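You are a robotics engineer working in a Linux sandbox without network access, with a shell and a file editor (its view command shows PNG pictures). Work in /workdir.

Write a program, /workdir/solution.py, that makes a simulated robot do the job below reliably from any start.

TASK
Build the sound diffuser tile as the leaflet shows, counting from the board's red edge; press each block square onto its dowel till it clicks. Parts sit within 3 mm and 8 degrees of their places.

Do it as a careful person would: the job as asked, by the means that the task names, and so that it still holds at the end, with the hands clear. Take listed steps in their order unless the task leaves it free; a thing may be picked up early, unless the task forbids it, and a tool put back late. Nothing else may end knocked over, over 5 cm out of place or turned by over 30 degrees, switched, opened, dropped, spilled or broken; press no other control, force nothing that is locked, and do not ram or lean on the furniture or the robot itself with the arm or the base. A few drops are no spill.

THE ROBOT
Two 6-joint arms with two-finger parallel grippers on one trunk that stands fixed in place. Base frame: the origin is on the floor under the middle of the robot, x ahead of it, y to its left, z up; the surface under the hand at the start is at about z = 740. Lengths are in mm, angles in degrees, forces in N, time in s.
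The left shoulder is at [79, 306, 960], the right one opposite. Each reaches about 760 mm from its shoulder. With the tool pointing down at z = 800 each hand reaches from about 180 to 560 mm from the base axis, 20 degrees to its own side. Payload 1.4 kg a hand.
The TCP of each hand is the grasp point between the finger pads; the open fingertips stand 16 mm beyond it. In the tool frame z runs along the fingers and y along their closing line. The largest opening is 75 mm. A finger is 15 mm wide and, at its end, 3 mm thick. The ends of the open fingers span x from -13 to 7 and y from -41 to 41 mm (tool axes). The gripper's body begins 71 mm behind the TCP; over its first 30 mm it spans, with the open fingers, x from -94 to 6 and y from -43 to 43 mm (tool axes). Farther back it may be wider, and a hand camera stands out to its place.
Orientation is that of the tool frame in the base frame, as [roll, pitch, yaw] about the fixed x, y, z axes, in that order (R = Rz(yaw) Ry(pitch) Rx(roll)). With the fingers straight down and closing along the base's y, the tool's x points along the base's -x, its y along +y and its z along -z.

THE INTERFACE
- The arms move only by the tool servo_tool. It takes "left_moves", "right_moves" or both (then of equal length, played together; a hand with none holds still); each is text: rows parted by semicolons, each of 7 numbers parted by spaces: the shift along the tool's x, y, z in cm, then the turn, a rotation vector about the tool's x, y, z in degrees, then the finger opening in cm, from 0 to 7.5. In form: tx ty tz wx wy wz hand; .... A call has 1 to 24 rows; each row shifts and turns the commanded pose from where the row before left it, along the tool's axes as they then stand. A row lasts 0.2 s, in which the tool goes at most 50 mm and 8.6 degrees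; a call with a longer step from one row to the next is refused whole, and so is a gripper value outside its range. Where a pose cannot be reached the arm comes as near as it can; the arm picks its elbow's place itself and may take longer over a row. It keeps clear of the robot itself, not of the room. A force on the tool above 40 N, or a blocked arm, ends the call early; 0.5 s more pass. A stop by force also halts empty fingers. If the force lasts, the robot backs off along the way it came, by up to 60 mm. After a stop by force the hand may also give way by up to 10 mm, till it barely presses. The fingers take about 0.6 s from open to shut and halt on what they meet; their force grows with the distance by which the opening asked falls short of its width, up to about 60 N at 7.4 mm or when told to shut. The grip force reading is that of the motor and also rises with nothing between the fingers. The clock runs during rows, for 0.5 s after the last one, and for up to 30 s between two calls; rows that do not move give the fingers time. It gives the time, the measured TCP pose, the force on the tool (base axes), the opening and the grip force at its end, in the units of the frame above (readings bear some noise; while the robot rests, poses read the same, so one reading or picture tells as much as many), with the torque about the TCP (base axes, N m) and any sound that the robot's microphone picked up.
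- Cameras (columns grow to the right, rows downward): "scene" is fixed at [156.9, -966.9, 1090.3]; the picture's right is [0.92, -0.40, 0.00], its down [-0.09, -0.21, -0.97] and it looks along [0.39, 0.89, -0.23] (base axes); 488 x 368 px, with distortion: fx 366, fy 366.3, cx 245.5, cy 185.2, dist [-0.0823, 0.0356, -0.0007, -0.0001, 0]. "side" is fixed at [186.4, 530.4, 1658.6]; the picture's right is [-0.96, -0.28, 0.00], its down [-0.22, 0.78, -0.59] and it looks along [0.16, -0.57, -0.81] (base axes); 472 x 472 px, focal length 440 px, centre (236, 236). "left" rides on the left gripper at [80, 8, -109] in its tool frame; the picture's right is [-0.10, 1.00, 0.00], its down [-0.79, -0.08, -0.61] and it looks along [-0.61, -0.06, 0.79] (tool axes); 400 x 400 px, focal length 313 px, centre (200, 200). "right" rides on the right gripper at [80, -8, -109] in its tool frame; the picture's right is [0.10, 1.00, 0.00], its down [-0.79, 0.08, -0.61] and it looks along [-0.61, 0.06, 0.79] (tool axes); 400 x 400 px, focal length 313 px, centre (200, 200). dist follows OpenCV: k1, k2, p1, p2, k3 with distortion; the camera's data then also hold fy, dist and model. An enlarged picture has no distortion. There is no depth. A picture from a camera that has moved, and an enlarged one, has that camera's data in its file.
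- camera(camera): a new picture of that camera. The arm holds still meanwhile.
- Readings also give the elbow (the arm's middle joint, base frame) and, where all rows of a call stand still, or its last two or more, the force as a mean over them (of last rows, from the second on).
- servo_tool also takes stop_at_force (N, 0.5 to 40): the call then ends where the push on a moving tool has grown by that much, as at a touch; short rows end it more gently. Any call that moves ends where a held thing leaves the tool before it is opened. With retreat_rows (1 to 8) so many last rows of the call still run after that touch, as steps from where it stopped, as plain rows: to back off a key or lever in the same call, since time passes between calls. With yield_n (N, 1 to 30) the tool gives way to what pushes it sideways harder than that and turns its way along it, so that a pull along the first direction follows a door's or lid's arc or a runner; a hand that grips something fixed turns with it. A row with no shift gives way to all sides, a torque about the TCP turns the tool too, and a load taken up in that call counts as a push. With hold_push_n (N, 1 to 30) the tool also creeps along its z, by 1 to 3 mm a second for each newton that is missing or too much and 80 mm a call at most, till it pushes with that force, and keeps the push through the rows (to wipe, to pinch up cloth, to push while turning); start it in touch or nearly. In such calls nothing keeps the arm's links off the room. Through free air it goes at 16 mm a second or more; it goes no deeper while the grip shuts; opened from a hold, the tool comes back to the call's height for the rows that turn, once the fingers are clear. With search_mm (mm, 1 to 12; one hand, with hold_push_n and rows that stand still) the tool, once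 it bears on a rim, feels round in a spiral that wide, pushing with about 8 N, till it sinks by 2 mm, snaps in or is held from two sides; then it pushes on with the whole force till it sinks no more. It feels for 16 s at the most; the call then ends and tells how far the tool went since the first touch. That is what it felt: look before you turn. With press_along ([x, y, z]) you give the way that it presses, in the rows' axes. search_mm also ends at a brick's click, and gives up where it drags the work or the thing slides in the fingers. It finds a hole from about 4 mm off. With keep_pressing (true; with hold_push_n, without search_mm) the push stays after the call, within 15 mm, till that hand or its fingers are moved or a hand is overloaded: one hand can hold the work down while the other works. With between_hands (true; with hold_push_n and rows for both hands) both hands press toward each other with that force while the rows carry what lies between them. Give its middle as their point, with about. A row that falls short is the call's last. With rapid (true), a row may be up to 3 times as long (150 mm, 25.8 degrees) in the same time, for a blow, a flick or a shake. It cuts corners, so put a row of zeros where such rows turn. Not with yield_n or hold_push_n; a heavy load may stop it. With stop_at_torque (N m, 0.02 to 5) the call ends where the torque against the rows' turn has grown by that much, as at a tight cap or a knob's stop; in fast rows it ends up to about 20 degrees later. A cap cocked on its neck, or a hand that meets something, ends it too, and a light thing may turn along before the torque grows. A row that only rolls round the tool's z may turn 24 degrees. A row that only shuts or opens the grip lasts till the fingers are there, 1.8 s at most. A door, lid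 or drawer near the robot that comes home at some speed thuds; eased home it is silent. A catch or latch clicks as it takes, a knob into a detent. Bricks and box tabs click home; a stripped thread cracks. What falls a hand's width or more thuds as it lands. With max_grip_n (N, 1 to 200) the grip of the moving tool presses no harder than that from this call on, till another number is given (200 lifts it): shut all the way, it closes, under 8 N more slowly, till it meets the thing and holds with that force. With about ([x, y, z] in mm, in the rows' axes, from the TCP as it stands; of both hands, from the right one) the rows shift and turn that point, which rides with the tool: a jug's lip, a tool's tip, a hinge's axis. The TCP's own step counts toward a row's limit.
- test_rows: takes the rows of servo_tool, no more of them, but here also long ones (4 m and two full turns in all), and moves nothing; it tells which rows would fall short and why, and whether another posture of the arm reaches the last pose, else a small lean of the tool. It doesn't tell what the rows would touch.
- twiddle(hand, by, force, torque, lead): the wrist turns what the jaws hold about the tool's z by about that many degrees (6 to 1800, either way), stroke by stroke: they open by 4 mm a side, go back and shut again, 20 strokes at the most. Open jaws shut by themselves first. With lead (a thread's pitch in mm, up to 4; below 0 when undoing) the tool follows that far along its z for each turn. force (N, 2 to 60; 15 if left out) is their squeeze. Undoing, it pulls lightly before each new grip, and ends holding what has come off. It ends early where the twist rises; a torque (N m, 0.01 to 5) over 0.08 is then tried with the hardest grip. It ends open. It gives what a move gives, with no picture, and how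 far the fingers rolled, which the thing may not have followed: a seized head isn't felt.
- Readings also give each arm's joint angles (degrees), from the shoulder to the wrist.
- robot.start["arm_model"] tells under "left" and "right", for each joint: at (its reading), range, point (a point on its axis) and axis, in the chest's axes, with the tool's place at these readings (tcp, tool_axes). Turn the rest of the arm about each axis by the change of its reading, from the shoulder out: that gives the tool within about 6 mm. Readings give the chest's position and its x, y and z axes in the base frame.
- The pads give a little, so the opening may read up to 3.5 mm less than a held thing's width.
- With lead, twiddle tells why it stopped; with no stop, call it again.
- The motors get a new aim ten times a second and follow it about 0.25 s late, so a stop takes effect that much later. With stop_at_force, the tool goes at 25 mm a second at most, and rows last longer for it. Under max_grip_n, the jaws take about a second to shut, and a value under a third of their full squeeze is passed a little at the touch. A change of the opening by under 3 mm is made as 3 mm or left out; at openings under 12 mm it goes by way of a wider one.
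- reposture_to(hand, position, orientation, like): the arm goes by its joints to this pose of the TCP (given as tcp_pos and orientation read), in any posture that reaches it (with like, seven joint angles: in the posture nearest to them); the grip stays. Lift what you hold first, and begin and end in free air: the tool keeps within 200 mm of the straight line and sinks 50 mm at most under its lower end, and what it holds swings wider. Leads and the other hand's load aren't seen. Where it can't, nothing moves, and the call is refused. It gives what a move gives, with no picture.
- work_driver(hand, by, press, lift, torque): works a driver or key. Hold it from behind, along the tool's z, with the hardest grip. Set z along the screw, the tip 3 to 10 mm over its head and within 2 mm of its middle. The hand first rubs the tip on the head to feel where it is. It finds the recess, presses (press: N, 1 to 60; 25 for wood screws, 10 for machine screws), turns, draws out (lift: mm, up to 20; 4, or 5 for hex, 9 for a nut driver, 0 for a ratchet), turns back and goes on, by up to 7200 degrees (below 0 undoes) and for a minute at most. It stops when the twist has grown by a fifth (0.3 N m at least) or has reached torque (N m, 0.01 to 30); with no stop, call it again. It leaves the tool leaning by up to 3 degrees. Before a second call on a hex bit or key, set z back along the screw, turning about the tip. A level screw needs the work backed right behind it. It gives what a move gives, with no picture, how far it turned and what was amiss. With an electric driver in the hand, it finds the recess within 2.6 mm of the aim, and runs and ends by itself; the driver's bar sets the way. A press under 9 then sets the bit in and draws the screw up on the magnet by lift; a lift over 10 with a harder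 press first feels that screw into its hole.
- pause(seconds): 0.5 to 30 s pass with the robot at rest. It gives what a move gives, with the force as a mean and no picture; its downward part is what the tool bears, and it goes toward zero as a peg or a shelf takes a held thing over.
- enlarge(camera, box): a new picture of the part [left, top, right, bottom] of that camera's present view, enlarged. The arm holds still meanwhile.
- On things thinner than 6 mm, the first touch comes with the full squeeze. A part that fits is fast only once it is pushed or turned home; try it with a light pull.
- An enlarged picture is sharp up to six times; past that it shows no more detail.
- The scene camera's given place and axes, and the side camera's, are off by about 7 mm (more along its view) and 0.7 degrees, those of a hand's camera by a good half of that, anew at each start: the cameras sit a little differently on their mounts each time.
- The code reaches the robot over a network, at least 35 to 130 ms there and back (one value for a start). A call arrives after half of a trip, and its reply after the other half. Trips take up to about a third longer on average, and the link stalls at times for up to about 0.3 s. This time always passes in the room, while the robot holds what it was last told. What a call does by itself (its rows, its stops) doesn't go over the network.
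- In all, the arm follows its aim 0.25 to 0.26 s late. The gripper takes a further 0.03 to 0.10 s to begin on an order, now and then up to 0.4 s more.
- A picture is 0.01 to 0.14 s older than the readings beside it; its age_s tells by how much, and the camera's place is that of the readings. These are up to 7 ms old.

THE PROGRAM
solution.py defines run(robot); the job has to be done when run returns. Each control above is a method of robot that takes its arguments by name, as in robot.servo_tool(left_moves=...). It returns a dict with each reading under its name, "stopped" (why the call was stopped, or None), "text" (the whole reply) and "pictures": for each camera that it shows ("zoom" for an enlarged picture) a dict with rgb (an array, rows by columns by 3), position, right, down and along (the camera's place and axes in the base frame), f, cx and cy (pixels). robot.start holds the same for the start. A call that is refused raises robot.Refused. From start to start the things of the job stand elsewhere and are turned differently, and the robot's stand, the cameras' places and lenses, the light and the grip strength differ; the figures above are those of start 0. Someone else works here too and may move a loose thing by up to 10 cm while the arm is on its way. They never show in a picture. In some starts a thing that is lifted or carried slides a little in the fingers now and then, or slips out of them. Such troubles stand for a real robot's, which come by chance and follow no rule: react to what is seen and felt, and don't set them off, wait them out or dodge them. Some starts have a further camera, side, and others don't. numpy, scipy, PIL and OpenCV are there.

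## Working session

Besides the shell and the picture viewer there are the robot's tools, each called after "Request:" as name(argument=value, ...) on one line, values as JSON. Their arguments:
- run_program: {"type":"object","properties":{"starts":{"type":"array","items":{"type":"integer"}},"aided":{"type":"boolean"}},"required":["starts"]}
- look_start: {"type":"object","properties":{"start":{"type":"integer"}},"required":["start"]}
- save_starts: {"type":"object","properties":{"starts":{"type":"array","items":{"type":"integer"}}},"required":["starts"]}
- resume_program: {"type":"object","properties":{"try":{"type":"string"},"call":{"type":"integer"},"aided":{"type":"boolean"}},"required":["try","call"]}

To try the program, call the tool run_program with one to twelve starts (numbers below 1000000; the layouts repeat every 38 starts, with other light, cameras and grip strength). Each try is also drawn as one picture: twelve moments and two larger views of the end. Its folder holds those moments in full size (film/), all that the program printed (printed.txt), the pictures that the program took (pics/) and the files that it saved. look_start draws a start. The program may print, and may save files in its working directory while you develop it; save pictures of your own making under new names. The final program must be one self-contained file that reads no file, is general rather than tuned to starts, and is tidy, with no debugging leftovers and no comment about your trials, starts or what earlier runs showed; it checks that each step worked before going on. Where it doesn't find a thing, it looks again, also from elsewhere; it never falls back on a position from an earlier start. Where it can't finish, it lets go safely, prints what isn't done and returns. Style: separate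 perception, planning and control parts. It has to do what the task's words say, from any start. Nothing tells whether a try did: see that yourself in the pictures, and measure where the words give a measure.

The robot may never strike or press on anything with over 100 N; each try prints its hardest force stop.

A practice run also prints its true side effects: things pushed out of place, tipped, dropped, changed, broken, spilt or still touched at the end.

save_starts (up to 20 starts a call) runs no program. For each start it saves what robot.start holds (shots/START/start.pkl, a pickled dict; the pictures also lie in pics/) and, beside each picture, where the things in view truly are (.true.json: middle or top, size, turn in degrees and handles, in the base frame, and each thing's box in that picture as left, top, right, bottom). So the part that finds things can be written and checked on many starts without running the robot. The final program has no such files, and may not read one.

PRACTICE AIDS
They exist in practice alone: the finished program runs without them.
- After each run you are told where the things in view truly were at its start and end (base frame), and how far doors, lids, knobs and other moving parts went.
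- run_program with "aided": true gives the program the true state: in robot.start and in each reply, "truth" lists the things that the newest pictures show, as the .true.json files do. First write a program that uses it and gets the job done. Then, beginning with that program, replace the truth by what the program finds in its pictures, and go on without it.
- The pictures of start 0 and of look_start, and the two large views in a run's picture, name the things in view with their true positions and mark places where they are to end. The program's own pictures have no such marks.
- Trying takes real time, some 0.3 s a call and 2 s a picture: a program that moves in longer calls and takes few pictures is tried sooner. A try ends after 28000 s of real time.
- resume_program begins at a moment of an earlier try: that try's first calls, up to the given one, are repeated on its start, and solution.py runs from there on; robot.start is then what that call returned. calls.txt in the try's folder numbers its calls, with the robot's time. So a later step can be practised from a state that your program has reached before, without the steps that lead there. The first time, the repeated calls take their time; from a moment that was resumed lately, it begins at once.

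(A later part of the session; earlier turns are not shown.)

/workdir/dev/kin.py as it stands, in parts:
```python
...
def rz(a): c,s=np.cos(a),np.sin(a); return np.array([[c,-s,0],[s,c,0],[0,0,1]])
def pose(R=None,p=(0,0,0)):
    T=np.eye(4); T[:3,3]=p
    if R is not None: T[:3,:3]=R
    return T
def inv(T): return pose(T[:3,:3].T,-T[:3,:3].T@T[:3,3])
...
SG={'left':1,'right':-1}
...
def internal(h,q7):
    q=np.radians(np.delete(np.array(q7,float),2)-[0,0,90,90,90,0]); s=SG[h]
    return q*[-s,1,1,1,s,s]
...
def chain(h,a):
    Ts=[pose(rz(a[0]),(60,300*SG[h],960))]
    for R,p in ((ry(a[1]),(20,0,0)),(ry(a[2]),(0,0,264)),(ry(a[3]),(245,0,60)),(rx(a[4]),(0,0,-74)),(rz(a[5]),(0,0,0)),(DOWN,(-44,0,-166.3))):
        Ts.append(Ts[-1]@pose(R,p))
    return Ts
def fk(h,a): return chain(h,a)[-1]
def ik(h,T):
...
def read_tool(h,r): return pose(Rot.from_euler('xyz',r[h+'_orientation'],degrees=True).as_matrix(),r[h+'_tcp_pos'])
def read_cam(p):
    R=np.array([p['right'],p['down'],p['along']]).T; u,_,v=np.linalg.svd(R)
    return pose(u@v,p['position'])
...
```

Request:
run_program(starts=[0,1,4,6,11,23], aided=true)

```text
start 0: the program ran to its end; ended at 63 s after 78 calls; force stops 0; side effects: none; picture: runs/006_start0/film.png
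truly, at the start (base frame, mm): dowel board middle [497.0, -151.0, 756.0], turned -87.0 degrees; purple block middle [517.0, 137.0, 780.0], turned 21.0 degrees; beige block middle [607.0, 126.0, 755.0], turned -48.0 degrees; grey block middle [385.0, -440.0, 792.0], turned 100.0 degrees; orange block middle [763.0, -428.0, 767.0], turned -39.0 degrees; beige block middle [367.0, -326.0, 755.0], turned -92.0 degrees; grey block middle [355.0, 53.0, 792.0], turned 56.0 degrees; orange block middle [348.0, -54.0, 767.0], turned 100.0 degrees; purple block middle [453.0, -378.0, 780.0], turned -151.0 degrees; orange block middle [432.0, 34.0, 767.0], turned -122.0 degrees; purple block middle [586.0, 30.0, 780.0], turned 105.0 degrees; beige block middle [353.0, -192.0, 755.0], turned 79.0 degrees; grey block middle [575.0, -377.0, 792.0], turned -7.0 degrees; orange block middle [495.0, -297.0, 767.0], turned -114.0 degrees; beige block middle [432.0, -296.0, 755.0], turned 102.0 degrees; grey block middle [520.0, 44.0, 792.0], turned 172.0 degrees
truly, at the end (base frame, mm): dowel board middle [497.0, -151.0, 756.0], turned -87.0 degrees; purple block middle [517.0, 137.0, 780.0], turned 21.0 degrees; beige block middle [607.0, 126.0, 755.0], turned -48.0 degrees; grey block middle [385.0, -440.0, 792.0], turned 100.0 degrees; orange block middle [763.0, -428.0, 767.0], turned -39.0 degrees; beige block middle [367.0, -326.0, 755.0], turned -92.0 degrees; grey block middle [355.0, 53.0, 792.0], turned 56.0 degrees; orange block middle [348.0, -54.0, 767.0], turned 100.0 degrees; purple block middle [453.0, -378.0, 780.0], turned -151.0 degrees; orange block middle [432.0, 34.0, 767.0], turned -122.0 degrees; purple block middle [586.0, 30.0, 780.0], turned 105.0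 degrees; beige block middle [353.0, -192.0, 755.0], turned 79.0 degrees; grey block middle [575.0, -377.0, 792.0], turned -7.0 degrees; orange block middle [495.0, -297.0, 767.0], turned -114.0 degrees; beige block middle [432.0, -296.0, 755.0], turned 102.0 degrees; grey block middle [520.0, 44.0, 792.0], turned 172.0 degrees
refused top0 it found no way there; nothing moved
refused top1 it found no way there; nothing moved
refused top2 it found no way there; nothing moved
refused fw1 it found no way there; nothing moved
refused top0 it found no way there; nothing moved
refused top1 it found no way there; nothing moved
refused top2 it found no way there; nothing moved
refused cal it found no way there; nothing moved
63.09615516662598 Thu Dec 24 09:37:48 2026

start 1: the program ran to its end; ended at 63 s after 80 calls; force stops 0; side effects: none; picture: runs/006_start1/film.png
truly, at the start (base frame, mm): dowel board middle [372.0, -85.0, 756.0], turned -89.0 degrees; purple block middle [390.0, 205.0, 780.0], turned 153.0 degrees; beige block middle [223.0, -190.0, 755.0], turned 51.0 degrees; grey block middle [304.0, -280.0, 792.0], turned -87.0 degrees; orange block middle [603.0, -356.0, 767.0], turned -127.0 degrees; beige block middle [422.0, -248.0, 755.0], turned -129.0 degrees; grey block middle [369.0, 125.0, 792.0], turned 155.0 degrees; orange block middle [303.0, 61.0, 767.0], turned -20.0 degrees; purple block middle [415.0, -323.0, 780.0], turned 20.0 degrees; orange block middle [219.0, -14.0, 767.0], turned -50.0 degrees; purple block middle [432.0, 69.0, 780.0], turned -13.0 degrees; beige block middle [212.0, -308.0, 755.0], turned 85.0 degrees; grey block middle [442.0, -414.0, 792.0], turned 116.0 degrees; orange block middle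 [351.0, -360.0, 767.0], turned 164.0 degrees; beige block middle [490.0, 184.0, 755.0], turned 49.0 degrees; grey block middle [225.0, 161.0, 792.0], turned -30.0 degrees
truly, at the end (base frame, mm): dowel board middle [372.0, -85.0, 756.0], turned -89.0 degrees; purple block middle [390.0, 205.0, 780.0], turned 153.0 degrees; beige block middle [223.0, -190.0, 755.0], turned 51.0 degrees; grey block middle [304.0, -280.0, 792.0], turned -87.0 degrees; orange block middle [603.0, -356.0, 767.0], turned -127.0 degrees; beige block middle [422.0, -248.0, 755.0], turned -129.0 degrees; grey block middle [369.0, 125.0, 792.0], turned 155.0 degrees; orange block middle [303.0, 61.0, 767.0], turned -20.0 degrees; purple block middle [415.0, -323.0, 780.0], turned 20.0 degrees; orange block middle [219.0, -14.0, 767.0], turned -50.0 degrees; purple block middle [432.0, 69.0, 780.0], turned -13.0 degrees; beige block middle [212.0, -308.0, 755.0], turned 85.0 degrees; grey block middle [442.0, -414.0, 792.0], turned 116.0 degrees; orange block middle [351.0, -360.0, 767.0], turned 164.0 degrees; beige block middle [490.0, 184.0, 755.0], turned 49.0 degrees; grey block middle [225.0, 161.0, 792.0], turned -30.0 degrees
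refused top0 it found no way there; nothing moved
refused top1 it found no way there; nothing moved
refused top2 it found no way there; nothing moved
refused cal it found no way there; nothing moved
refused top0 it found no way there; nothing moved
refused top1 it found no way there; nothing moved
refused top2 it found no way there; nothing moved
61.28063249588013 Thu Dec 24 09:37:45 2026

start 4: the program ran to its end; ended at 51 s after 72 calls; force stops 0; side effects: none; picture: runs/006_start4/film.png
truly, at the start (base frame, mm): dowel board middle [465.0, -140.0, 756.0], turned -90.0 degrees; purple block middle [509.0, 92.0, 780.0], turned -91.0 degrees; beige block middle [416.0, 5.0, 755.0], turned -71.0 degrees; grey block middle [472.0, -329.0, 792.0], turned 44.0 degrees; orange block middle [328.0, -469.0, 767.0], turned 138.0 degrees; beige block middle [616.0, -431.0, 755.0], turned 91.0 degrees; grey block middle [520.0, 29.0, 792.0], turned -111.0 degrees; orange block middle [462.0, 162.0, 767.0], turned -119.0 degrees; purple block middle [324.0, -245.0, 780.0], turned -176.0 degrees; orange block middle [316.0, -127.0, 767.0], turned 126.0 degrees; purple block middle [417.0, 92.0, 780.0], turned 120.0 degrees; beige block middle [362.0, -342.0, 755.0], turned 164.0 degrees; grey block middle [431.0, -407.0, 792.0], turned -160.0 degrees; orange block middle [547.0, -361.0, 767.0], turned 26.0 degrees; beige block middle [650.0, 154.0, 755.0], turned 66.0 degrees; grey block middle [322.0, 33.0, 792.0], turned -29.0 degrees
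truly, at the end (base frame, mm): dowel board middle [465.0, -140.0, 756.0], turned -90.0 degrees; purple block middle [509.0, 92.0, 780.0], turned -91.0 degrees; beige block middle [416.0, 5.0, 755.0], turned -71.0 degrees; grey block middle [472.0, -329.0, 792.0], turned 44.0 degrees; orange block middle [328.0, -469.0, 767.0], turned 138.0 degrees; beige block middle [616.0, -431.0, 755.0], turned 91.0 degrees; grey block middle [520.0, 29.0, 792.0], turned -111.0 degrees; orange block middle [462.0, 162.0, 767.0], turned -119.0 degrees; purple block middle [324.0, -245.0, 780.0], turned -176.0 degrees; orange block middle [316.0, -127.0, 767.0], turned 126.0 degrees; purple block middle [417.0, 92.0, 780.0], turned 120.0 degrees; beige block middle [362.0, -342.0, 755.0], turned 164.0 degrees; grey block middle [431.0, -407.0, 792.0], turned -160.0 degrees; orange block middle [547.0, -361.0, 767.0], turned 26.0 degrees; beige block middle [650.0, 154.0, 755.0], turned 66.0 degrees; grey block middle [322.0, 33.0, 792.0], turned -29.0 degrees
refused top0 it found no way there; nothing moved
refused top1 it found no way there; nothing moved
refused top2 it found no way there; nothing moved
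refused fw1 it found no way there; nothing moved
refused top0 it found no way there; nothing moved
refused top1 it found no way there; nothing moved
refused top2 it found no way there; nothing moved
refused cal it found no way there; nothing moved
refused cal it found no way there; nothing moved
refused cal it found no way there; nothing moved
refused cal it found no way there; nothing moved
56.371081829071045 Thu Dec 24 09:38:05 2026

start 6: the program ran to its end; ended at 61 s after 80 calls; force stops 0; side effects: none; picture: runs/006_start6/film.png
truly, at the start (base frame, mm): dowel board middle [415.0, -40.0, 756.0], turned -90.0 degrees; purple block middle [434.0, 207.0, 780.0], turned 28.0 degrees; beige block middle [295.0, 272.0, 755.0], turned -150.0 degrees; grey block middle [301.0, -203.0, 792.0], turned -85.0 degrees; orange block middle [291.0, -261.0, 767.0], turned -176.0 degrees; beige block middle [425.0, -222.0, 755.0], turned -170.0 degrees; grey block middle [327.0, 181.0, 792.0], turned -172.0 degrees; orange block middle [280.0, 102.0, 767.0], turned 160.0 degrees; purple block middle [438.0, -293.0, 780.0], turned -178.0 degrees; orange block middle [354.0, 106.0, 767.0], turned 80.0 degrees; purple block middle [454.0, 112.0, 780.0], turned -62.0 degrees; beige block middle [494.0, -224.0, 755.0], turned -153.0 degrees; grey block middle [274.0, -371.0, 792.0], turned -85.0 degrees; orange block middle [353.0, -281.0, 767.0], turned 16.0 degrees; beige block middle [257.0, -50.0, 755.0], turned 1.0 degrees; grey block middle [517.0, 235.0, 792.0], turned 116.0 degrees
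truly, at the end (base frame, mm): dowel board middle [415.0, -40.0, 756.0], turned -90.0 degrees; purple block middle [434.0, 207.0, 780.0], turned 28.0 degrees; beige block middle [295.0, 272.0, 755.0], turned -150.0 degrees; grey block middle [301.0, -203.0, 792.0], turned -85.0 degrees; orange block middle [291.0, -261.0, 767.0], turned -176.0 degrees; beige block middle [425.0, -222.0, 755.0], turned -170.0 degrees; grey block middle [327.0, 181.0, 792.0], turned -172.0 degrees; orange block middle [280.0, 102.0, 767.0], turned 160.0 degrees; purple block middle [438.0, -293.0, 780.0], turned -178.0 degrees; orange block middle [354.0, 106.0, 767.0], turned 80.0 degrees; purple block middle [454.0, 112.0, 780.0], turned -62.0 degrees; beige block middle [494.0, -224.0, 755.0], turned -153.0 degrees; grey block middle [274.0, -371.0, 792.0], turned -85.0 degrees; orange block middle [353.0, -281.0, 767.0], turned 16.0 degrees; beige block middle [257.0, -50.0, 755.0], turned 1.0 degrees; grey block middle [517.0, 235.0, 792.0], turned 116.0 degrees
refused top0 it found no way there; nothing moved
refused top1 it found no way there; nothing moved
refused top2 it found no way there; nothing moved
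refused top0 it found no way there; nothing moved
refused top1 it found no way there; nothing moved
refused top2 it found no way there; nothing moved
refused cal it found no way there; nothing moved
63.050119161605835 Thu Dec 24 09:37:47 2026

start 11: the program ran to its end; ended at 62 s after 82 calls; force stops 0; side effects: none; picture: runs/006_start11/film.png
truly, at the start (base frame, mm): dowel board middle [458.0, -140.0, 756.0], turned 78.0 degrees; purple block middle [520.0, 47.0, 780.0], turned -126.0 degrees; beige block middle [285.0, -137.0, 755.0], turned 178.0 degrees; grey block middle [632.0, -410.0, 792.0], turned 149.0 degrees; orange block middle [318.0, -365.0, 767.0], turned -76.0 degrees; beige block middle [392.0, -402.0, 755.0], turned 5.0 degrees; grey block middle [372.0, 53.0, 792.0], turned 99.0 degrees; orange block middle [366.0, 141.0, 767.0], turned 112.0 degrees; purple block middle [449.0, -311.0, 780.0], turned -48.0 degrees; orange block middle [306.0, 29.0, 767.0], turned -115.0 degrees; purple block middle [434.0, 47.0, 780.0], turned -91.0 degrees; beige block middle [369.0, -297.0, 755.0], turned -91.0 degrees; grey block middle [466.0, -393.0, 792.0], turned -127.0 degrees; orange block middle [314.0, -466.0, 767.0], turned 7.0 degrees; beige block middle [701.0, 145.0, 755.0], turned -121.0 degrees; grey block middle [434.0, 106.0, 792.0], turned 76.0 degrees
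truly, at the end (base frame, mm): dowel board middle [458.0, -140.0, 756.0], turned 78.0 degrees; purple block middle [520.0, 47.0, 780.0], turned -126.0 degrees; beige block middle [285.0, -137.0, 755.0], turned 178.0 degrees; grey block middle [632.0, -410.0, 792.0], turned 149.0 degrees; orange block middle [318.0, -365.0, 767.0], turned -76.0 degrees; beige block middle [392.0, -402.0, 755.0], turned 5.0 degrees; grey block middle [372.0, 53.0, 792.0], turned 99.0 degrees; orange block middle [366.0, 141.0, 767.0], turned 112.0 degrees; purple block middle [449.0, -311.0, 780.0], turned -48.0 degrees; orange block middle [306.0, 29.0, 767.0], turned -115.0 degrees; purple block middle [434.0, 47.0, 780.0], turned -91.0 degrees; beige block middle [369.0, -297.0, 755.0], turned -91.0 degrees; grey block middle [466.0, -393.0, 792.0], turned -127.0 degrees; orange block middle [314.0, -466.0, 767.0], turned 7.0 degrees; beige block middle [701.0, 145.0, 755.0], turned -121.0 degrees; grey block middle [434.0, 106.0, 792.0], turned 76.0 degrees
refused top0 it found no way there; nothing moved
refused top1 it found no way there; nothing moved
refused top2 it found no way there; nothing moved
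refused top0 it found no way there; nothing moved
refused top1 it found no way there; nothing moved
refused top2 it found no way there; nothing moved
63.96850275993347 Thu Dec 24 09:37:47 2026

start 23: the program ran to its end; ended at 57 s after 78 calls; force stops 0; side effects: none; picture: runs/006_start23/film.png
truly, at the start (base frame, mm): dowel board middle [524.0, -5.0, 756.0], turned -86.0 degrees; purple block middle [365.0, 255.0, 780.0], turned 94.0 degrees; beige block middle [425.0, 228.0, 755.0], turned -98.0 degrees; grey block middle [368.0, -319.0, 792.0], turned -159.0 degrees; orange block middle [762.0, -205.0, 767.0], turned -13.0 degrees; beige block middle [449.0, 145.0, 755.0], turned -92.0 degrees; grey block middle [583.0, 260.0, 792.0], turned -26.0 degrees; orange block middle [441.0, 297.0, 767.0], turned 74.0 degrees; purple block middle [366.0, -91.0, 780.0], turned -104.0 degrees; orange block middle [380.0, 83.0, 767.0], turned 173.0 degrees; purple block middle [719.0, 307.0, 780.0], turned 148.0 degrees; beige block middle [446.0, -200.0, 755.0], turned 51.0 degrees; grey block middle [543.0, -219.0, 792.0], turned 110.0 degrees; orange block middle [643.0, -223.0, 767.0], turned -19.0 degrees; beige block middle [553.0, 176.0, 755.0], turned 37.0 degrees; grey block middle [376.0, 156.0, 792.0], turned -3.0 degrees
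truly, at the end (base frame, mm): dowel board middle [524.0, -5.0, 756.0], turned -86.0 degrees; purple block middle [365.0, 255.0, 780.0], turned 94.0 degrees; beige block middle [425.0, 228.0, 755.0], turned -98.0 degrees; grey block middle [368.0, -319.0, 792.0], turned -159.0 degrees; orange block middle [762.0, -205.0, 767.0], turned -13.0 degrees; beige block middle [449.0, 145.0, 755.0], turned -92.0 degrees; grey block middle [583.0, 260.0, 792.0], turned -26.0 degrees; orange block middle [441.0, 297.0, 767.0], turned 74.0 degrees; purple block middle [366.0, -91.0, 780.0], turned -104.0 degrees; orange block middle [380.0, 83.0, 767.0], turned 173.0 degrees; purple block middle [719.0, 307.0, 780.0], turned 148.0 degrees; beige block middle [446.0, -200.0, 755.0], turned 51.0 degrees; grey block middle [543.0, -219.0, 792.0], turned 110.0 degrees; orange block middle [643.0, -223.0, 767.0], turned -19.0 degrees; beige block middle [553.0, 176.0, 755.0], turned 37.0 degrees; grey block middle [376.0, 156.0, 792.0], turned -3.0 degrees
refused top0 it found no way there; nothing moved
refused top1 it found no way there; nothing moved
refused top2 it found no way there; nothing moved
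refused fw1 it found no way there; nothing moved
refused top0 it found no way there; nothing moved
refused top1 it found no way there; nothing moved
refused top2 it found no way there; nothing moved
refused fw1 it found no way there; nothing moved
60.4234573841095 Thu Dec 24 09:38:09 2026
```

```bash
cd /workdir && cat > dev/show1.py <<'E'
import sys,pickle,cv2; sys.path.insert(0,'dev')
from kin import *
ims=[]
for s in (0,1,4,6,11,23):
    D=pickle.load(open(f'runs/006_start{s}/log.pkl','rb'))
    L=D['log']
    for e in [L[0],L[3],L[5],L[-6],L[-2]]:
        im=e['pic']['rgb'][...,::-1].copy(); C=inv(read_cam(e['pic']))
        t=D['truth'][0]
        c=np.array([[1,1,0],[1,-1,0],[-1,-1,0],[-1,1,0]])*100@rz(np.radians(t['yaw'])).T+[*t['centre'][:2],758]
        p=c@C[:3,:3].T+C[:3,3]; uv=p[:,:2]/p[:,2:]*312.6+200
        cv2.polylines(im,[uv.astype(np.int32)],True,(0,255,0))
        ims.append(im)
    print(inv(read_tool(e['h'],e['r']))@read_cam(e['pic']), np.abs(fk(e['h'],internal(e['h'],e['r'][e['h']+'_joint angles']))-read_tool(e['h'],e['r'])).max()) if s<2 else 0
print(e['keys'])
cv2.imwrite('view/a.png',np.vstack([np.hstack(ims[i:i+5]) for i in range(0,25,5)]))
E
python3 dev/show1.py
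```

```text
[[ 9.51377915e-02 -7.87603284e-01 -6.08793781e-01  8.01037273e+01]
 [ 9.95464067e-01  7.54579196e-02  5.79430156e-02 -8.46300514e+00]
 [ 3.02202773e-04 -6.11544903e-01  7.91209669e-01 -1.09062874e+02]
 [ 0.00000000e+00  0.00000000e+00  0.00000000e+00  1.00000000e+00]] 0.5651617921450907
[[ 9.77213260e-02 -7.85458258e-01 -6.11151264e-01  8.04577521e+01]
 [ 9.95213225e-01  7.77950483e-02  5.91486838e-02 -7.80402644e+00]
 [ 1.08571995e-03 -6.14005908e-01  7.89300682e-01 -1.08902972e+02]
 [ 0.00000000e+00  0.00000000e+00  0.00000000e+00  1.00000000e+00]] 0.362697637158476
['stopped', 'text', 'taken', 'truth', 'pictures']
```

View /workdir/view/a.png

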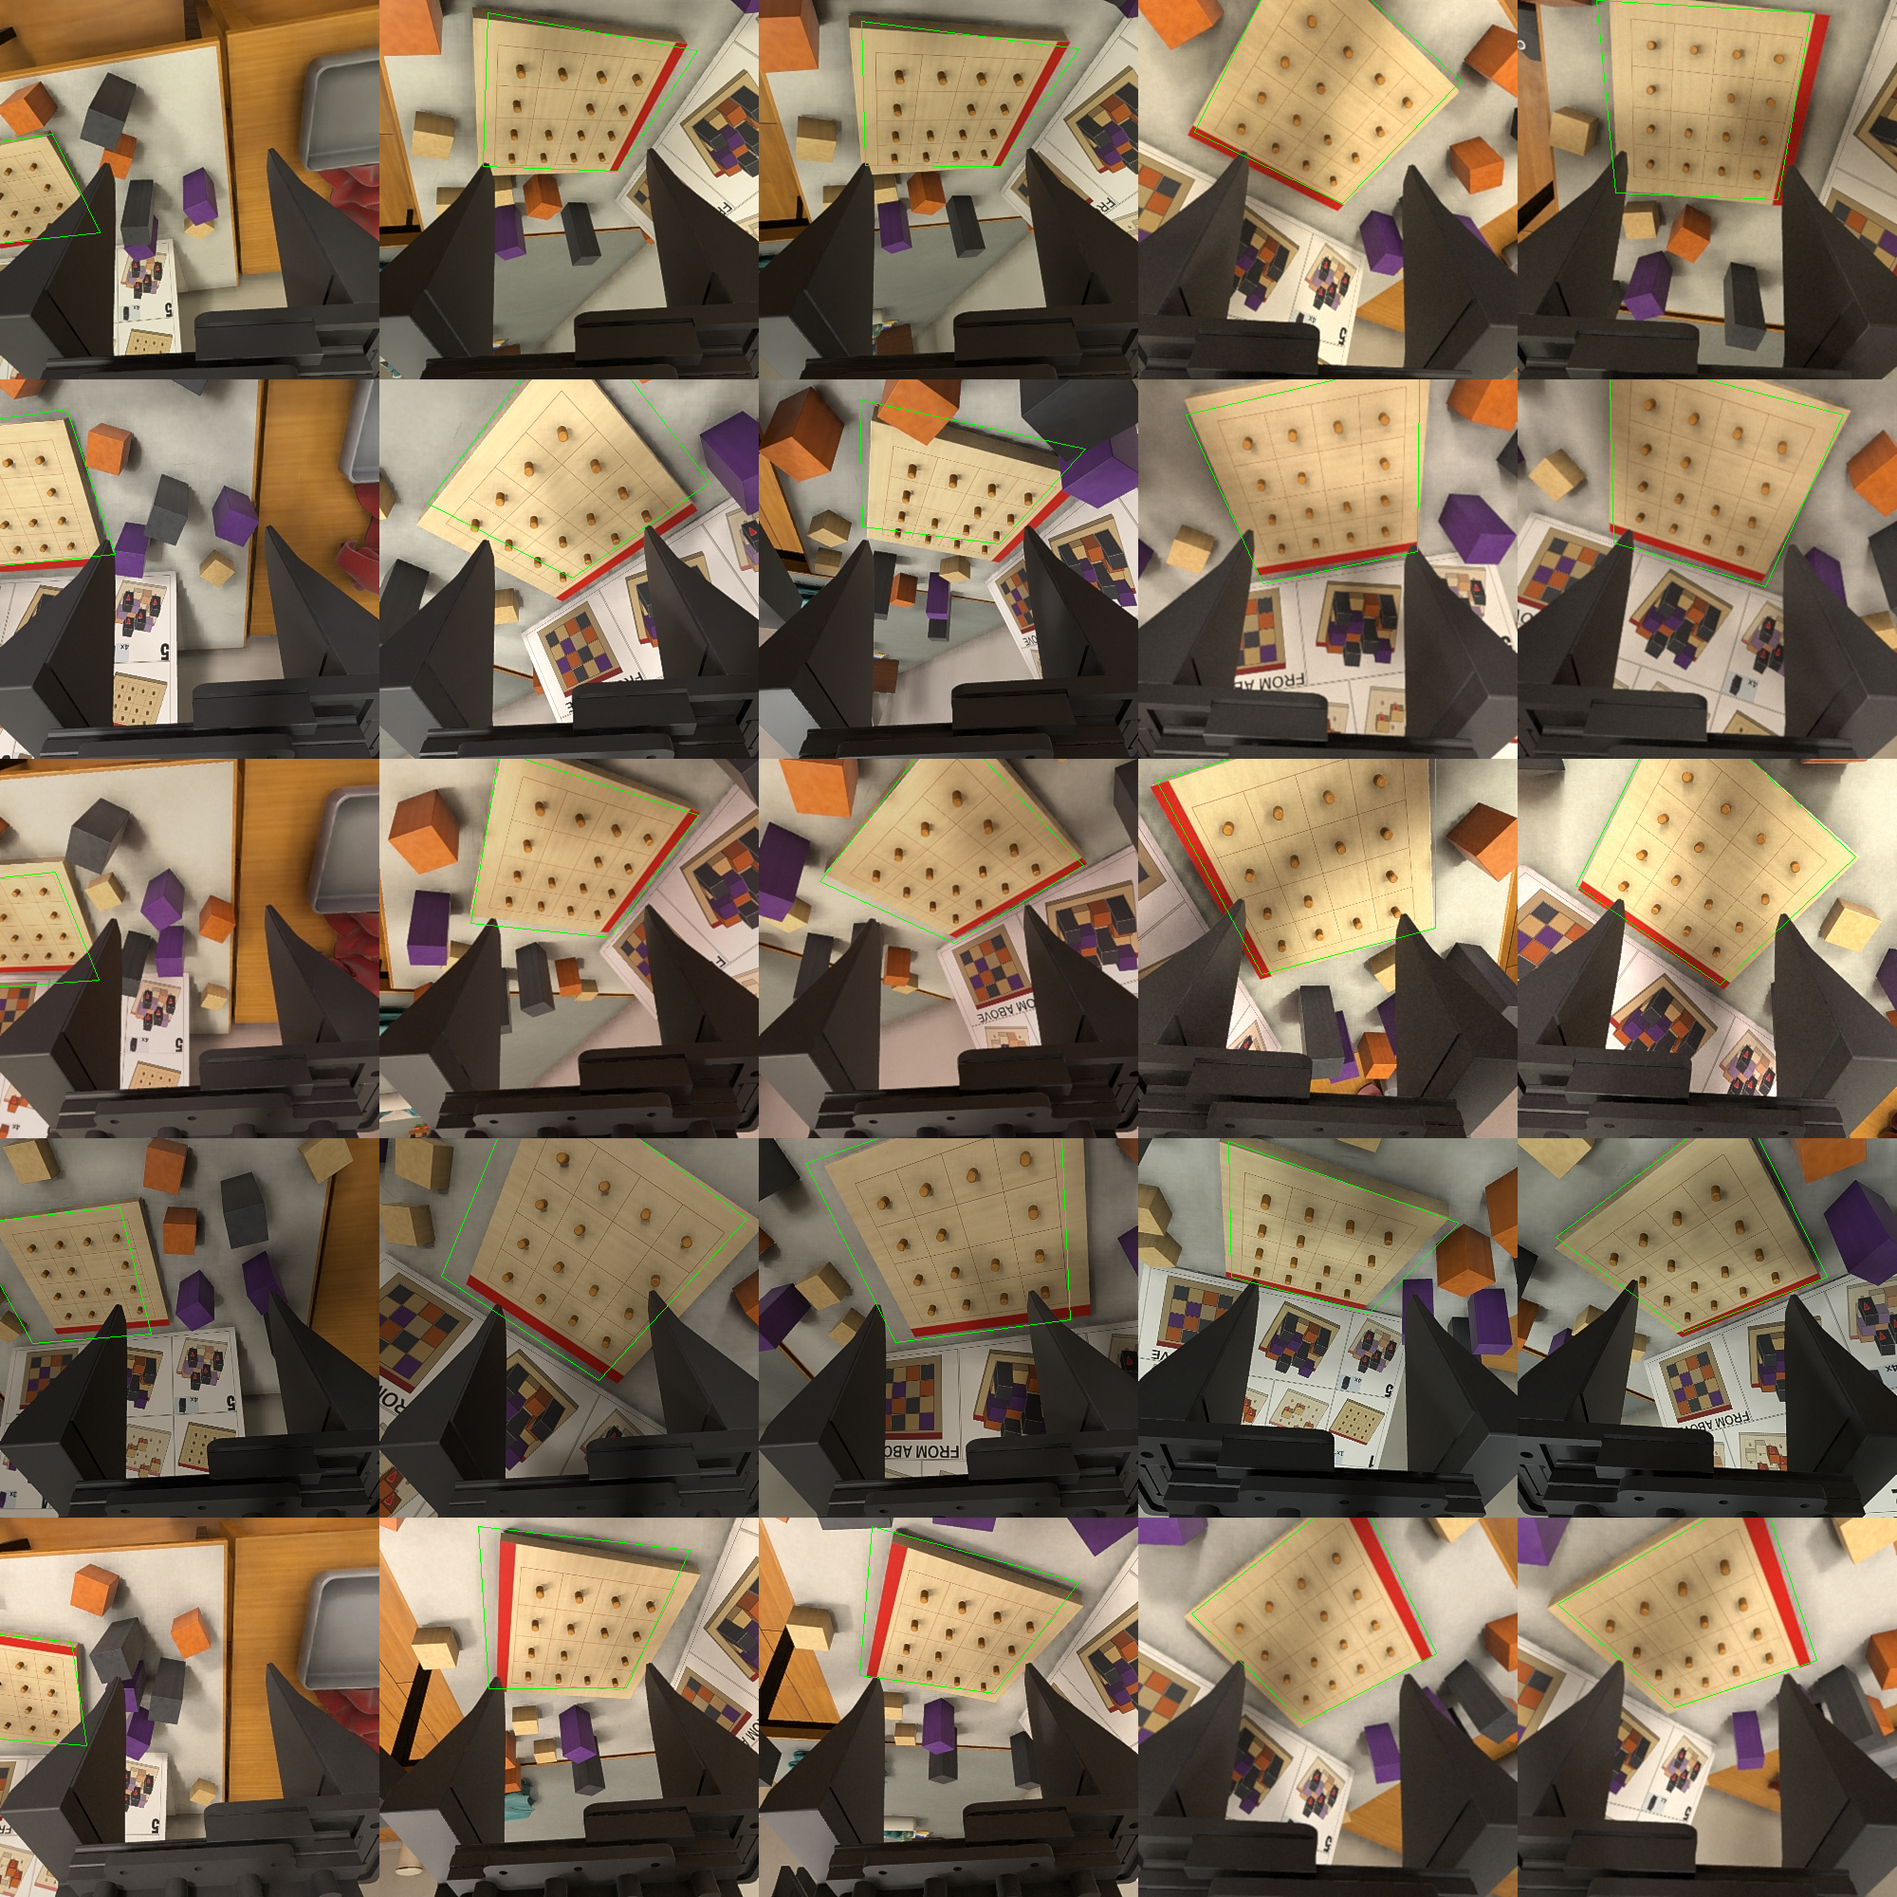

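```bash
cd /workdir && cat > dev/feat.py <<'E'
import sys,pickle,cv2; sys.path.insert(0,'dev')
from kin import *
ims=[]
for s in (0,1,4,6,11,23):
    D=pickle.load(open(f'runs/006_start{s}/log.pkl','rb'))
    e=D['log'][-3]
    rgb=cv2.GaussianBlur(e['pic']['rgb'].astype(np.float32),(0,0),0.7)
    l=np.log(rgb+6)
    a=l[...,0]-l[...,1]; b=l[...,1]-l[...,2]
    f=lambda x,lo,hi:cv2.applyColorMap((np.clip((x-lo)/(hi-lo),0,1)*255).astype(np.uint8),cv2.COLORMAP_TURBO)
    H,_,_=np.histogram2d(a.ravel(),b.ravel(),bins=(100,100),range=((-.3,2.2),(-1.1,1.4)))
    Hh=cv2.resize(f(np.log(H+1),0,8),(400,400),interpolation=cv2.INTER_NEAREST)
    for v in np.arange(-1,2.1,.5):
        cv2.line(Hh,(0,int((v+.3)*160)),(400,int((v+.3)*160)),(255,255,255) if v==0 else (90,90,90));cv2.line(Hh,(int((v+1.1)*160),0),(int((v+1.1)*160),400),(255,255,255) if v==0 else (90,90,90))
    ims.append(np.vstack([e['pic']['rgb'][...,::-1],f(b,-.2,1),Hh]))
cv2.imwrite('view/a.png',cv2.resize(np.hstack(ims),None,fx=.8,fy=.8,interpolation=cv2.INTER_AREA))
E
python3 dev/feat.py
```

```text
(no output)
```

View /workdir/view/a.png

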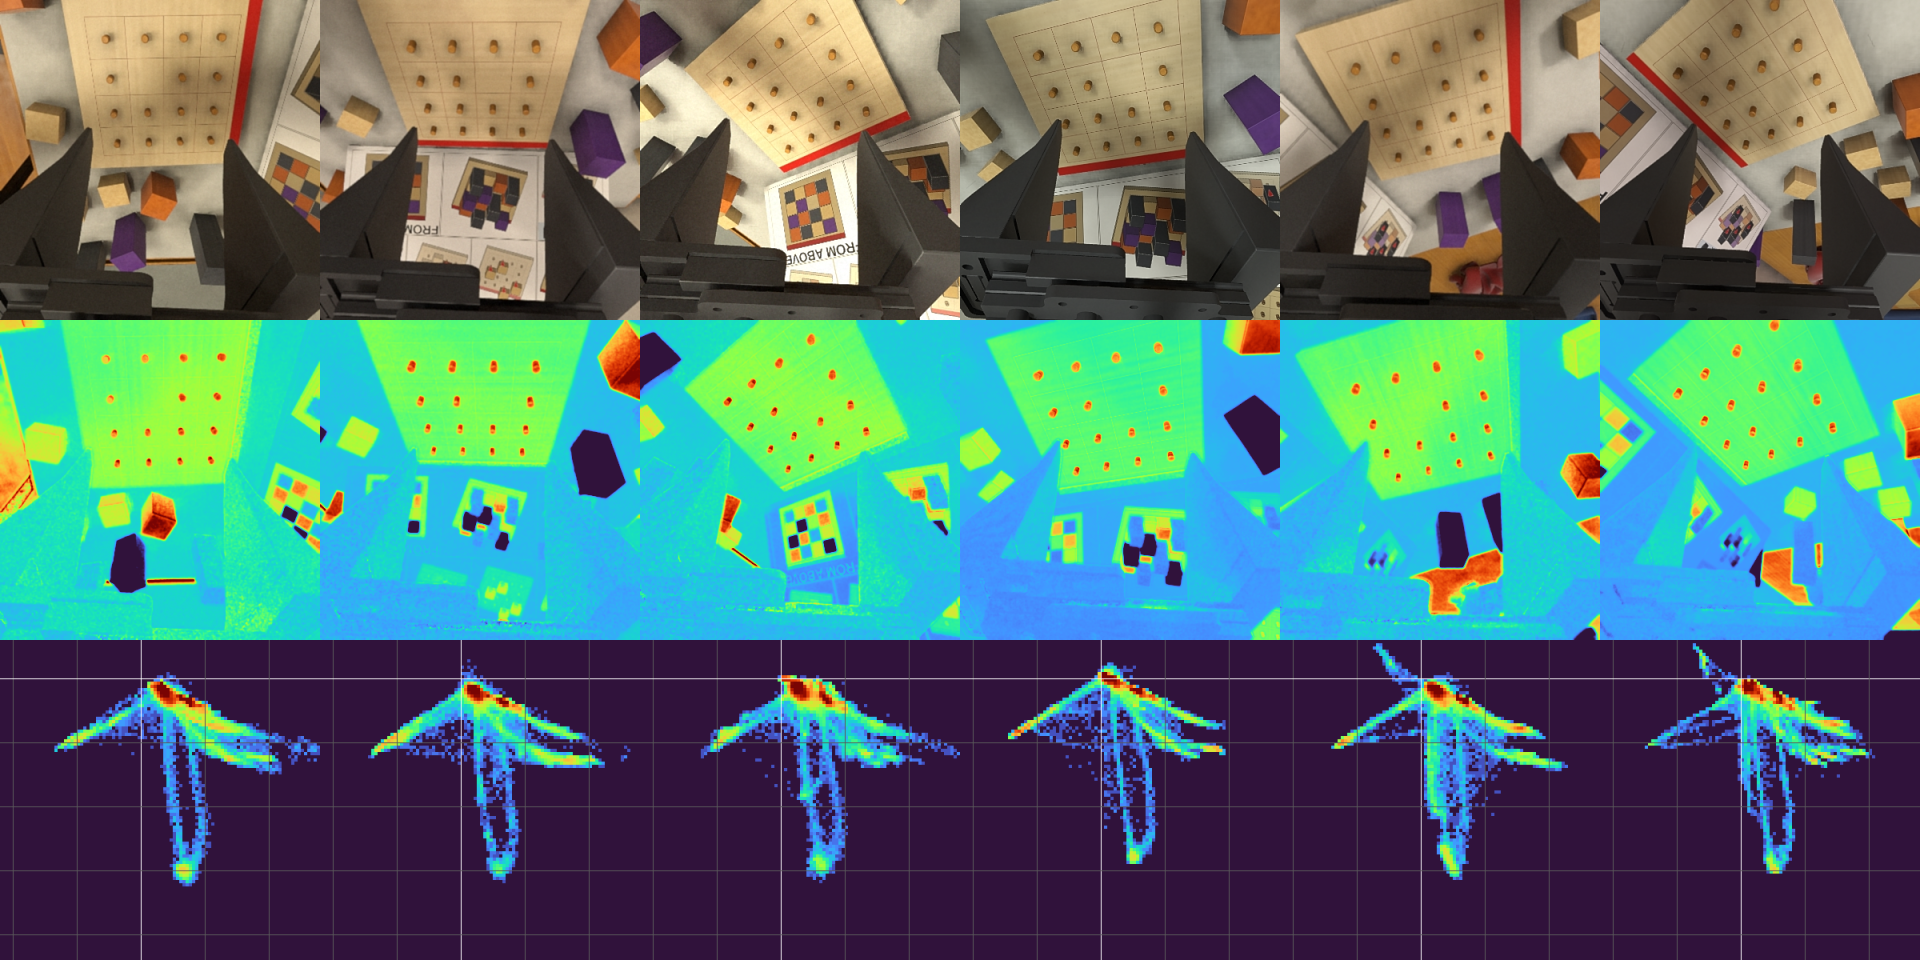

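```bash
cd /workdir && cat > dev/fit0.py <<'E'
import sys,pickle,cv2; sys.path.insert(0,'dev')
from kin import *
from scipy.optimize import least_squares
from scipy import ndimage as ni
np.set_printoptions(precision=2,suppress=True,linewidth=200)
def proj(C,X):
    p=(X-C[:3,3])@C[:3,:3]; return p[...,:2]/p[...,2:]*312.6+199.5
def tw(v,c): 
    R=Rot.from_rotvec(v[3:6]).as_matrix(); return pose(R,c-R@c+v[:3])
cells=np.array([(x,y) for x in(-1.5,-.5,.5,1.5) for y in (-1.5,-.5,.5,1.5)])
def model(g):
    pitch,zd,red=g
    D=np.c_[cells*pitch,np.full(16,zd)]
    E=[]
    for a,b,k in [((-100,-100),(100,-100),0),((-100,-100),(-100,100),0),((100,-100),(100,100),0),((-100,100),(100,100),0),((-100,100-red),(100,100-red),0)]+[((i*pitch,-80),(i*pitch,80),1) for i in range(-2,3)]+[((-80,i*pitch),(80,i*pitch),1) for i in range(-2,3)]:
        a=np.array([*a,0.]);b=np.array([*b,0.])
        for t in np.linspace(.04,.96,16): E.append([*(a+t*(b-a)),*((b-a)/np.linalg.norm(b-a)),k])
    return D,np.array(E)
out=[]
for s in (0,1,4,6,11,23):
  Dd=pickle.load(open(f'runs/006_start{s}/log.pkl','rb')); t=Dd['truth'][0]
  B=pose(rz(np.radians(t['yaw'])),[*t['centre'][:2],758])
  for e in Dd['log']:
    if e['tag']!='cal': continue
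    raw=e['pic']['rgb'].astype(np.float32)
    l=np.log(cv2.GaussianBlur(raw,(0,0),.7)+6); b=l[...,1]-l[...,2]; a=l[...,0]-l[...,1]
    m=(b-ni.median_filter(b[::2,::2],15).repeat(2,0).repeat(2,1)>.2)&(b>.55)&(a<.6)
    n,lab,st,cen=cv2.connectedComponentsWithStats(m.astype(np.uint8)); cen=cen[(st[:,4]>25)&(st[:,4]<400)]
    C=inv(B)@read_cam(e['pic']); g=np.array([40,7,12.]); D,E=model(g)
    u=proj(C,D); best=None
    for sh in (cen[:,None]-u[None]).reshape(-1,2):
        if np.linalg.norm(sh)>45: continue
        d=np.linalg.norm((u+sh)[:,None]-cen[None],axis=2).min(1); sc=np.exp(-(d/7)**2).sum()
        if best is None or sc>best[0]: best=sc,sh
    d=np.linalg.norm((u+best[1])[:,None]-cen[None],axis=2); ok=d.min(1)<10; ud=cen[d.argmin(1)][ok]
    r=least_squares(lambda v:(proj(tw(v,np.zeros(3))@C,D[ok])-ud).ravel(),np.zeros(6),loss='cauchy',f_scale=.5,x_scale=[1,1,1,.01,.01,.01]); C=tw(r.x,np.zeros(3))@C
    u=proj(C,E[:,:3]); tg=proj(C,E[:,:3]+E[:,3:6])-u; tg/=np.linalg.norm(tg,axis=1)[:,None]; nn=tg[:,::-1]*[1,-1]
    o=np.arange(-4.5,4.6,.25); P=u[:,None,None]+nn[:,None,None]*o[None,:,None,None]+tg[:,None,None]*np.arange(-3,4)[None,None,:,None]
    pr=np.stack([ni.map_coordinates(raw[...,c],[P[...,1],P[...,0]],order=1) for c in range(3)],-1).mean(2)
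    G=np.linalg.norm(ni.gaussian_filter1d(pr,3,axis=1,order=1),axis=2); Rg=ni.gaussian_filter1d(pr,3,axis=1,order=2).sum(2)
    S=np.where(E[:,6:7]>0,Rg*5,G)[:,6:-6]; k=S.argmax(1); good=(k>0)&(k<S.shape[1]-1)&(S.max(1)>2)&(u.min(1)>6)&(u.max(1)<394)&(pr.mean((1,2))>60)
    ue=u+nn*o[k+6][:,None]
    def res(v,free=True):
        D,E=model(v[6:] if free else G0);Cc=tw(v,np.zeros(3))@C
        return np.r_[(proj(Cc,D[ok])-ud).ravel(),((proj(Cc,E[:,:3])-ue)*nn).sum(1)[good]]
    G0=np.array([40,7,12.])
    r=least_squares(res,np.r_[np.zeros(6),g],loss='cauchy',f_scale=.3,x_scale=[1,1,1,.01,.01,.01,1,1,1]); gg=r.x[6:]
    r=least_squares(res,np.zeros(6),args=(False,),loss='cauchy',f_scale=.3,x_scale=[1,1,1,.01,.01,.01])
    C=B@tw(r.x,np.zeros(3))@C
    out.append(dict(s=s,h=e['h'],C=C,Cr=read_cam(e['pic']),q=e['r'][e['h']+'_joint angles'],T=read_tool(e['h'],e['r']),g=gg,med=np.median(abs(r.fun)),nd=ok.sum(),rgb=e['pic']['rgb'],truth=Dd['truth'],Tc=e['T']))
print(np.percentile([o['g'] for o in out],[10,50,90],axis=0),np.percentile([o['med'] for o in out],[10,50,90,100]),np.percentile([o['nd'] for o in out],[0,10,50]))
pickle.dump(out,open('dev/cal0.pkl','wb'))
E
python3 dev/fit0.py
```

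```text
[[40.02  5.23 12.73]
 [40.1   5.5  13.36]
 [40.17  5.85 13.58]] [0.11 0.14 0.18 0.2 ] [11. 15. 15.]
```

```bash
cd /workdir && sed -i 's/G0=np.array(\[40,7,12.\])/G0=np.array([40,5.7,13.4])/; s/,758\]/,760]/; s/g=np.array(\[40,7,12.\])/g=np.array([40,5.7,13.4])/' dev/fit0.py && python3 dev/fit0.py && cat > dev/cal1.py <<'E'
import sys,pickle,cv2; sys.path.insert(0,'dev')
from kin import *
from scipy.optimize import least_squares
np.set_printoptions(precision=2,suppress=True,linewidth=200)
O=pickle.load(open('dev/cal0.pkl','rb'))
def ex(v): return pose(Rot.from_rotvec(np.radians(v[3:6])).as_matrix(),v[:3])
def lg(T): return np.r_[T[:3,3],np.degrees(Rot.from_matrix(T[:3,:3]).as_rotvec())]
for s in (0,1,4,6,11,23):
  for h in SG:
    L=[o for o in O if o['s']==s and o['h']==h]
    X=inv(L[0]['T'])@L[0]['Cr']
    A=[ik(h,o['T']) if ik(h,o['T']) is not None else internal(h,o['q']) for o in L]
    def res(v,pr=True):
        R=[]
        for o,a in zip(L,A):
            ch=chain(h,a); rad=np.array([np.cos(a[0]),np.sin(a[0]),0]); rr=[c[:3,3]@rad for c in ch]
            com=(ch[6]@[-44,0,-100,1])[:3]; rc=com@rad
            tq=np.array([0,(1.3*(rr[2]-rr[1])+1.2*(rr[3]-rr[1])+1*(rc-rr[1])),1.2*(rr[3]-rr[2])+(rc-rr[2]),rc-rr[3],np.cross(com-ch[4][:3,3],[0,0,-1])@ch[4][:3,0],0])/100
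            d=v[:6]+v[12:18]*tq+v[24:30]*a
            Bs=pose(None,ch[0][:3,3])
            T=Bs@ex(v[18:24])@inv(Bs)@fk(h,a+np.radians(d))@ex(v[6:12])
            R.append(lg(inv(T)@o['C']@inv(X)))
        R=np.array(R)
        return np.r_[(R/[.5,.5,.5,.15,.15,.15]).ravel(),v/sig] if pr else R
    print(s,h,len(L),'raw mean',res(np.zeros(30),False).mean(0),'sd',res(np.zeros(30),False).std(0))
    for name,sg,sb,sc in (('off',1e-4,[.5,.5,.5,.01,.01,.4],1e-4),('sag',.3,[.5,.5,.5,.01,.01,.4],1e-4),('all',.3,[5,5,5,1,1,1],1.)):
        sig=np.r_[[3]*6,[4,4,4,2,2,2],[sg]*6,sb,[sc]*6]
        r=least_squares(res,np.zeros(30)); print('   ',name,res(r.x,False).std(0),r.x[:18] if name=='sag' else r.x[18:] if name=='all' else '')
E
python3 dev/cal1.py
```

```text
[[40.02  5.23 12.87]
 [40.1   5.5  13.37]
 [40.18  5.86 13.58]] [0.1  0.12 0.15 0.2 ] [11. 15. 15.]
0 left 10 raw mean [-3.5  -0.11  4.87 -2.46  0.37  2.94] sd [0.96 1.77 0.86 0.28 1.34 0.06]
    off [0.31 0.6  0.58 0.09 0.09 0.1 ] 
    sag [0.28 0.61 0.56 0.08 0.09 0.1 ] [-1.15 -0.22 -0.73 -0.98  2.9  -1.27 -1.08 -0.07  2.52 -0.27  0.21  0.58 -0.    0.03  0.14  0.11  0.16 -0.  ]
    all [0.25 0.52 0.32 0.05 0.05 0.06] [-2.88 -3.81 -1.44  0.43 -0.38 -0.07 -0.12  0.14  0.19 -0.03 -0.38 -0.18]
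0 right 9 raw mean [-1.62 -2.37  9.23  0.66  0.52 -2.38] sd [1.78 2.4  1.47 1.93 1.03 0.61]
    off [0.95 1.21 0.95 0.21 0.16 0.13] 
    sag [0.84 1.06 0.59 0.22 0.15 0.09] [-0.27  2.23 -1.81  2.48  0.33  1.89 -2.18  0.17  7.84  0.1  -0.56 -0.87 -0.   -0.09  0.07  0.58 -1.07 -0.  ]
    all [0.33 0.45 0.25 0.1  0.1  0.1 ] [ 9.42 -1.3  -3.68 -0.1  -0.67  0.02 -0.33  0.18  0.31 -0.15  0.09  0.01]
1 left 9 raw mean [ 3.35 10.65  6.1  -0.34  2.91 -1.71] sd [8.61 5.64 1.96 2.2  1.16 0.64]
    off [1.05 1.03 0.75 0.19 0.15 0.1 ] 
    sag [0.98 1.03 0.58 0.22 0.16 0.11] [ 1.59  1.66 -2.4   2.75 -1.33 -0.2  -1.45  1.96  1.5   0.27  0.1  -0.29 -0.   -0.04  0.36  0.1  -0.03 -0.  ]
    all [0.56 0.56 0.25 0.04 0.05 0.09] [11.31  2.81  0.3   0.82 -0.31  0.05 -0.08  0.09 -0.23 -0.16 -0.16 -0.01]
1 right 10 raw mean [-0.21  2.74  4.86  0.5  -2.   -2.31] sd [ 2.   10.83  2.17  1.49  1.05  0.26]
    off [3.53 8.02 2.12 0.21 0.21 0.18] 
    sag [3.67 7.93 1.73 0.37 0.32 0.19] [ 1.74 -2.75  5.56 -0.07 -2.37 -0.44 -3.81  6.8  13.59  0.2  -0.16 -1.11 -0.    0.06 -0.81 -0.16  0.68 -0.  ]
    all [4.18 6.6  1.56 0.36 0.41 0.2 ] [ -5.69 -27.02  25.21  -0.91   0.74   0.38   0.26   2.31  -0.01   1.08   0.78  -0.04]
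4 left 10 raw mean [ 2.3  -5.16 -3.5   0.05 -1.23 -1.36] sd [3.04 0.83 0.99 0.7  0.4  0.32]
    off [0.8  0.76 1.17 0.18 0.09 0.15] 
    sag [0.63 0.66 0.94 0.15 0.12 0.15] [-0.43 -1.77  3.16 -2.08 -0.22  1.2   3.29 -0.46 -3.81 -0.45 -0.14 -0.44 -0.    0.09 -0.3   0.14  0.31 -0.  ]
    all [0.36 0.57 0.13 0.07 0.03 0.09] [-5.61  2.57 -0.41  0.82 -0.58  0.05  0.54  0.35  0.13 -0.26 -0.04  0.04]
4 right 6 raw mean [-3.51  1.37  1.46  0.55  0.53  0.89] sd [2.08 1.35 1.17 1.1  0.53 0.24]
    off [0.58 0.77 0.68 0.12 0.09 0.13] 
    sag [0.54 0.76 0.61 0.09 0.08 0.13] [-0.24  1.53 -1.72  1.39 -0.38 -0.8  -3.73  2.33 -0.4   0.06 -0.03 -0.09  0.   -0.05  0.13  0.31 -0.19 -0.  ]
    all [0.45 0.27 0.18 0.03 0.04 0.11] [ 3.85  0.53 -0.05 -0.25 -0.16 -0.01 -0.35  0.1   0.58 -0.31 -0.28 -0.02]
6 left 10 raw mean [  6.78 -10.11  -3.71   1.43  -2.63   2.45] sd [6.08 3.99 1.42 1.73 1.41 0.8 ]
    off [1.45 1.8  1.52 0.35 0.21 0.15] 
    sag [1.12 1.7  0.99 0.34 0.29 0.14] [-0.95 -3.37  5.43 -5.3  -0.99 -0.72  5.66 -1.39 -8.23 -0.23 -0.05  0.59  0.    0.16 -0.34 -0.79  0.96  0.  ]
    all [0.3  0.61 0.18 0.05 0.04 0.07] [-16.86   1.25  -2.16   0.54  -0.51   0.08   0.48   0.02  -0.04  -0.27  -0.34   0.03]
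6 right 9 raw mean [-1.3   0.29 -2.75 -0.52 -1.18  0.32] sd [4.1  1.74 1.57 1.33 0.88 0.32]
    off [0.66 1.03 1.31 0.21 0.1  0.14] 
    sag [0.59 1.03 0.61 0.27 0.16 0.14] [ 0.35 -1.93  4.05 -2.19  0.61  0.05 -1.02 -2.83 -2.14 -0.04 -0.08  0.52 -0.    0.1  -0.47  0.26  0.51  0.  ]
    all [0.52 0.46 0.17 0.07 0.03 0.09] [-9.03 -2.57 -0.7  -0.57 -0.29 -0.03  0.03 -0.09  0.17 -0.27 -0.21 -0.03]
11 left 10 raw mean [ 9.98  6.98 -2.47  1.73  1.19 -2.78] sd [ 6.65 14.61  4.05  1.27  1.48  0.54]
    off [ 7.63 13.81  2.87  0.2   0.1   0.17] 
    sag [ 7.45 13.74  3.23  0.2   0.14  0.15] [  1.68   3.83   8.32  -0.5   -2.83   0.17   1.14   4.13 -18.53  -0.39   0.28  -0.87   0.    -0.19  -1.21  -0.08   0.71   0.  ]
    all [ 6.28 11.39  2.76  0.4   0.37  0.41] [ -0.36 -67.92 -98.11  -2.44  -3.77   1.17   6.     3.68  10.22   6.07  -2.03   1.21]
11 right 10 raw mean [-4.46 -0.18  4.78 -0.74  1.16 -0.17] sd [2.14 1.06 0.77 0.85 0.38 0.17]
    off [0.7  0.75 0.59 0.12 0.14 0.15] 
    sag [0.65 0.67 0.36 0.12 0.1  0.16] [-0.46  1.5  -2.5   1.43  0.07  0.24 -6.22  1.82  3.43 -0.57 -0.02 -0.46  0.   -0.06  0.3   0.37 -0.21 -0.  ]
    all [0.39 0.48 0.23 0.07 0.11 0.12] [ 4.57  1.88 -1.77 -0.55  0.52 -0.03 -0.54 -0.05  0.15 -0.31  0.02  0.09]
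23 left 10 raw mean [7.79 3.25 4.77 0.54 1.77 3.25] sd [ 3.65 10.39  1.69  1.28  0.33  0.19]
    off [2.6  8.94 1.62 0.3  0.12 0.05] 
    sag [2.61 8.91 0.98 0.27 0.23 0.04] [  0.68   7.51  -3.43   0.16  -0.5   -2.36  13.61  -2.86 -21.07   0.14   0.17   1.6   -0.    -0.19  -0.02   0.18  -0.17   0.  ]
    all [2.61 8.52 1.11 0.05 0.16 0.05] [ 11.73  -6.42 -16.41  -0.85  -0.7   -0.03  -1.13   0.01   4.45   3.27  -1.75  -0.02]
23 right 10 raw mean [-3.55  1.   -2.16  0.38 -1.49 -3.5 ] sd [3.39 1.94 0.97 1.14 0.64 0.39]
    off [0.74 0.85 1.15 0.17 0.11 0.13] 
    sag [0.39 0.92 0.45 0.1  0.19 0.1 ] [ 0.51 -3.23  2.83 -2.39  0.33  2.08  0.21 -0.7   0.27  0.16  0.03 -0.79 -0.    0.15 -0.17  0.1   0.4   0.  ]
    all [0.28 0.4  0.21 0.06 0.07 0.06] [-10.11   2.85   0.69  -0.45  -0.36  -0.06   0.12  -0.05  -0.    -0.26  -0.14   0.04]
```

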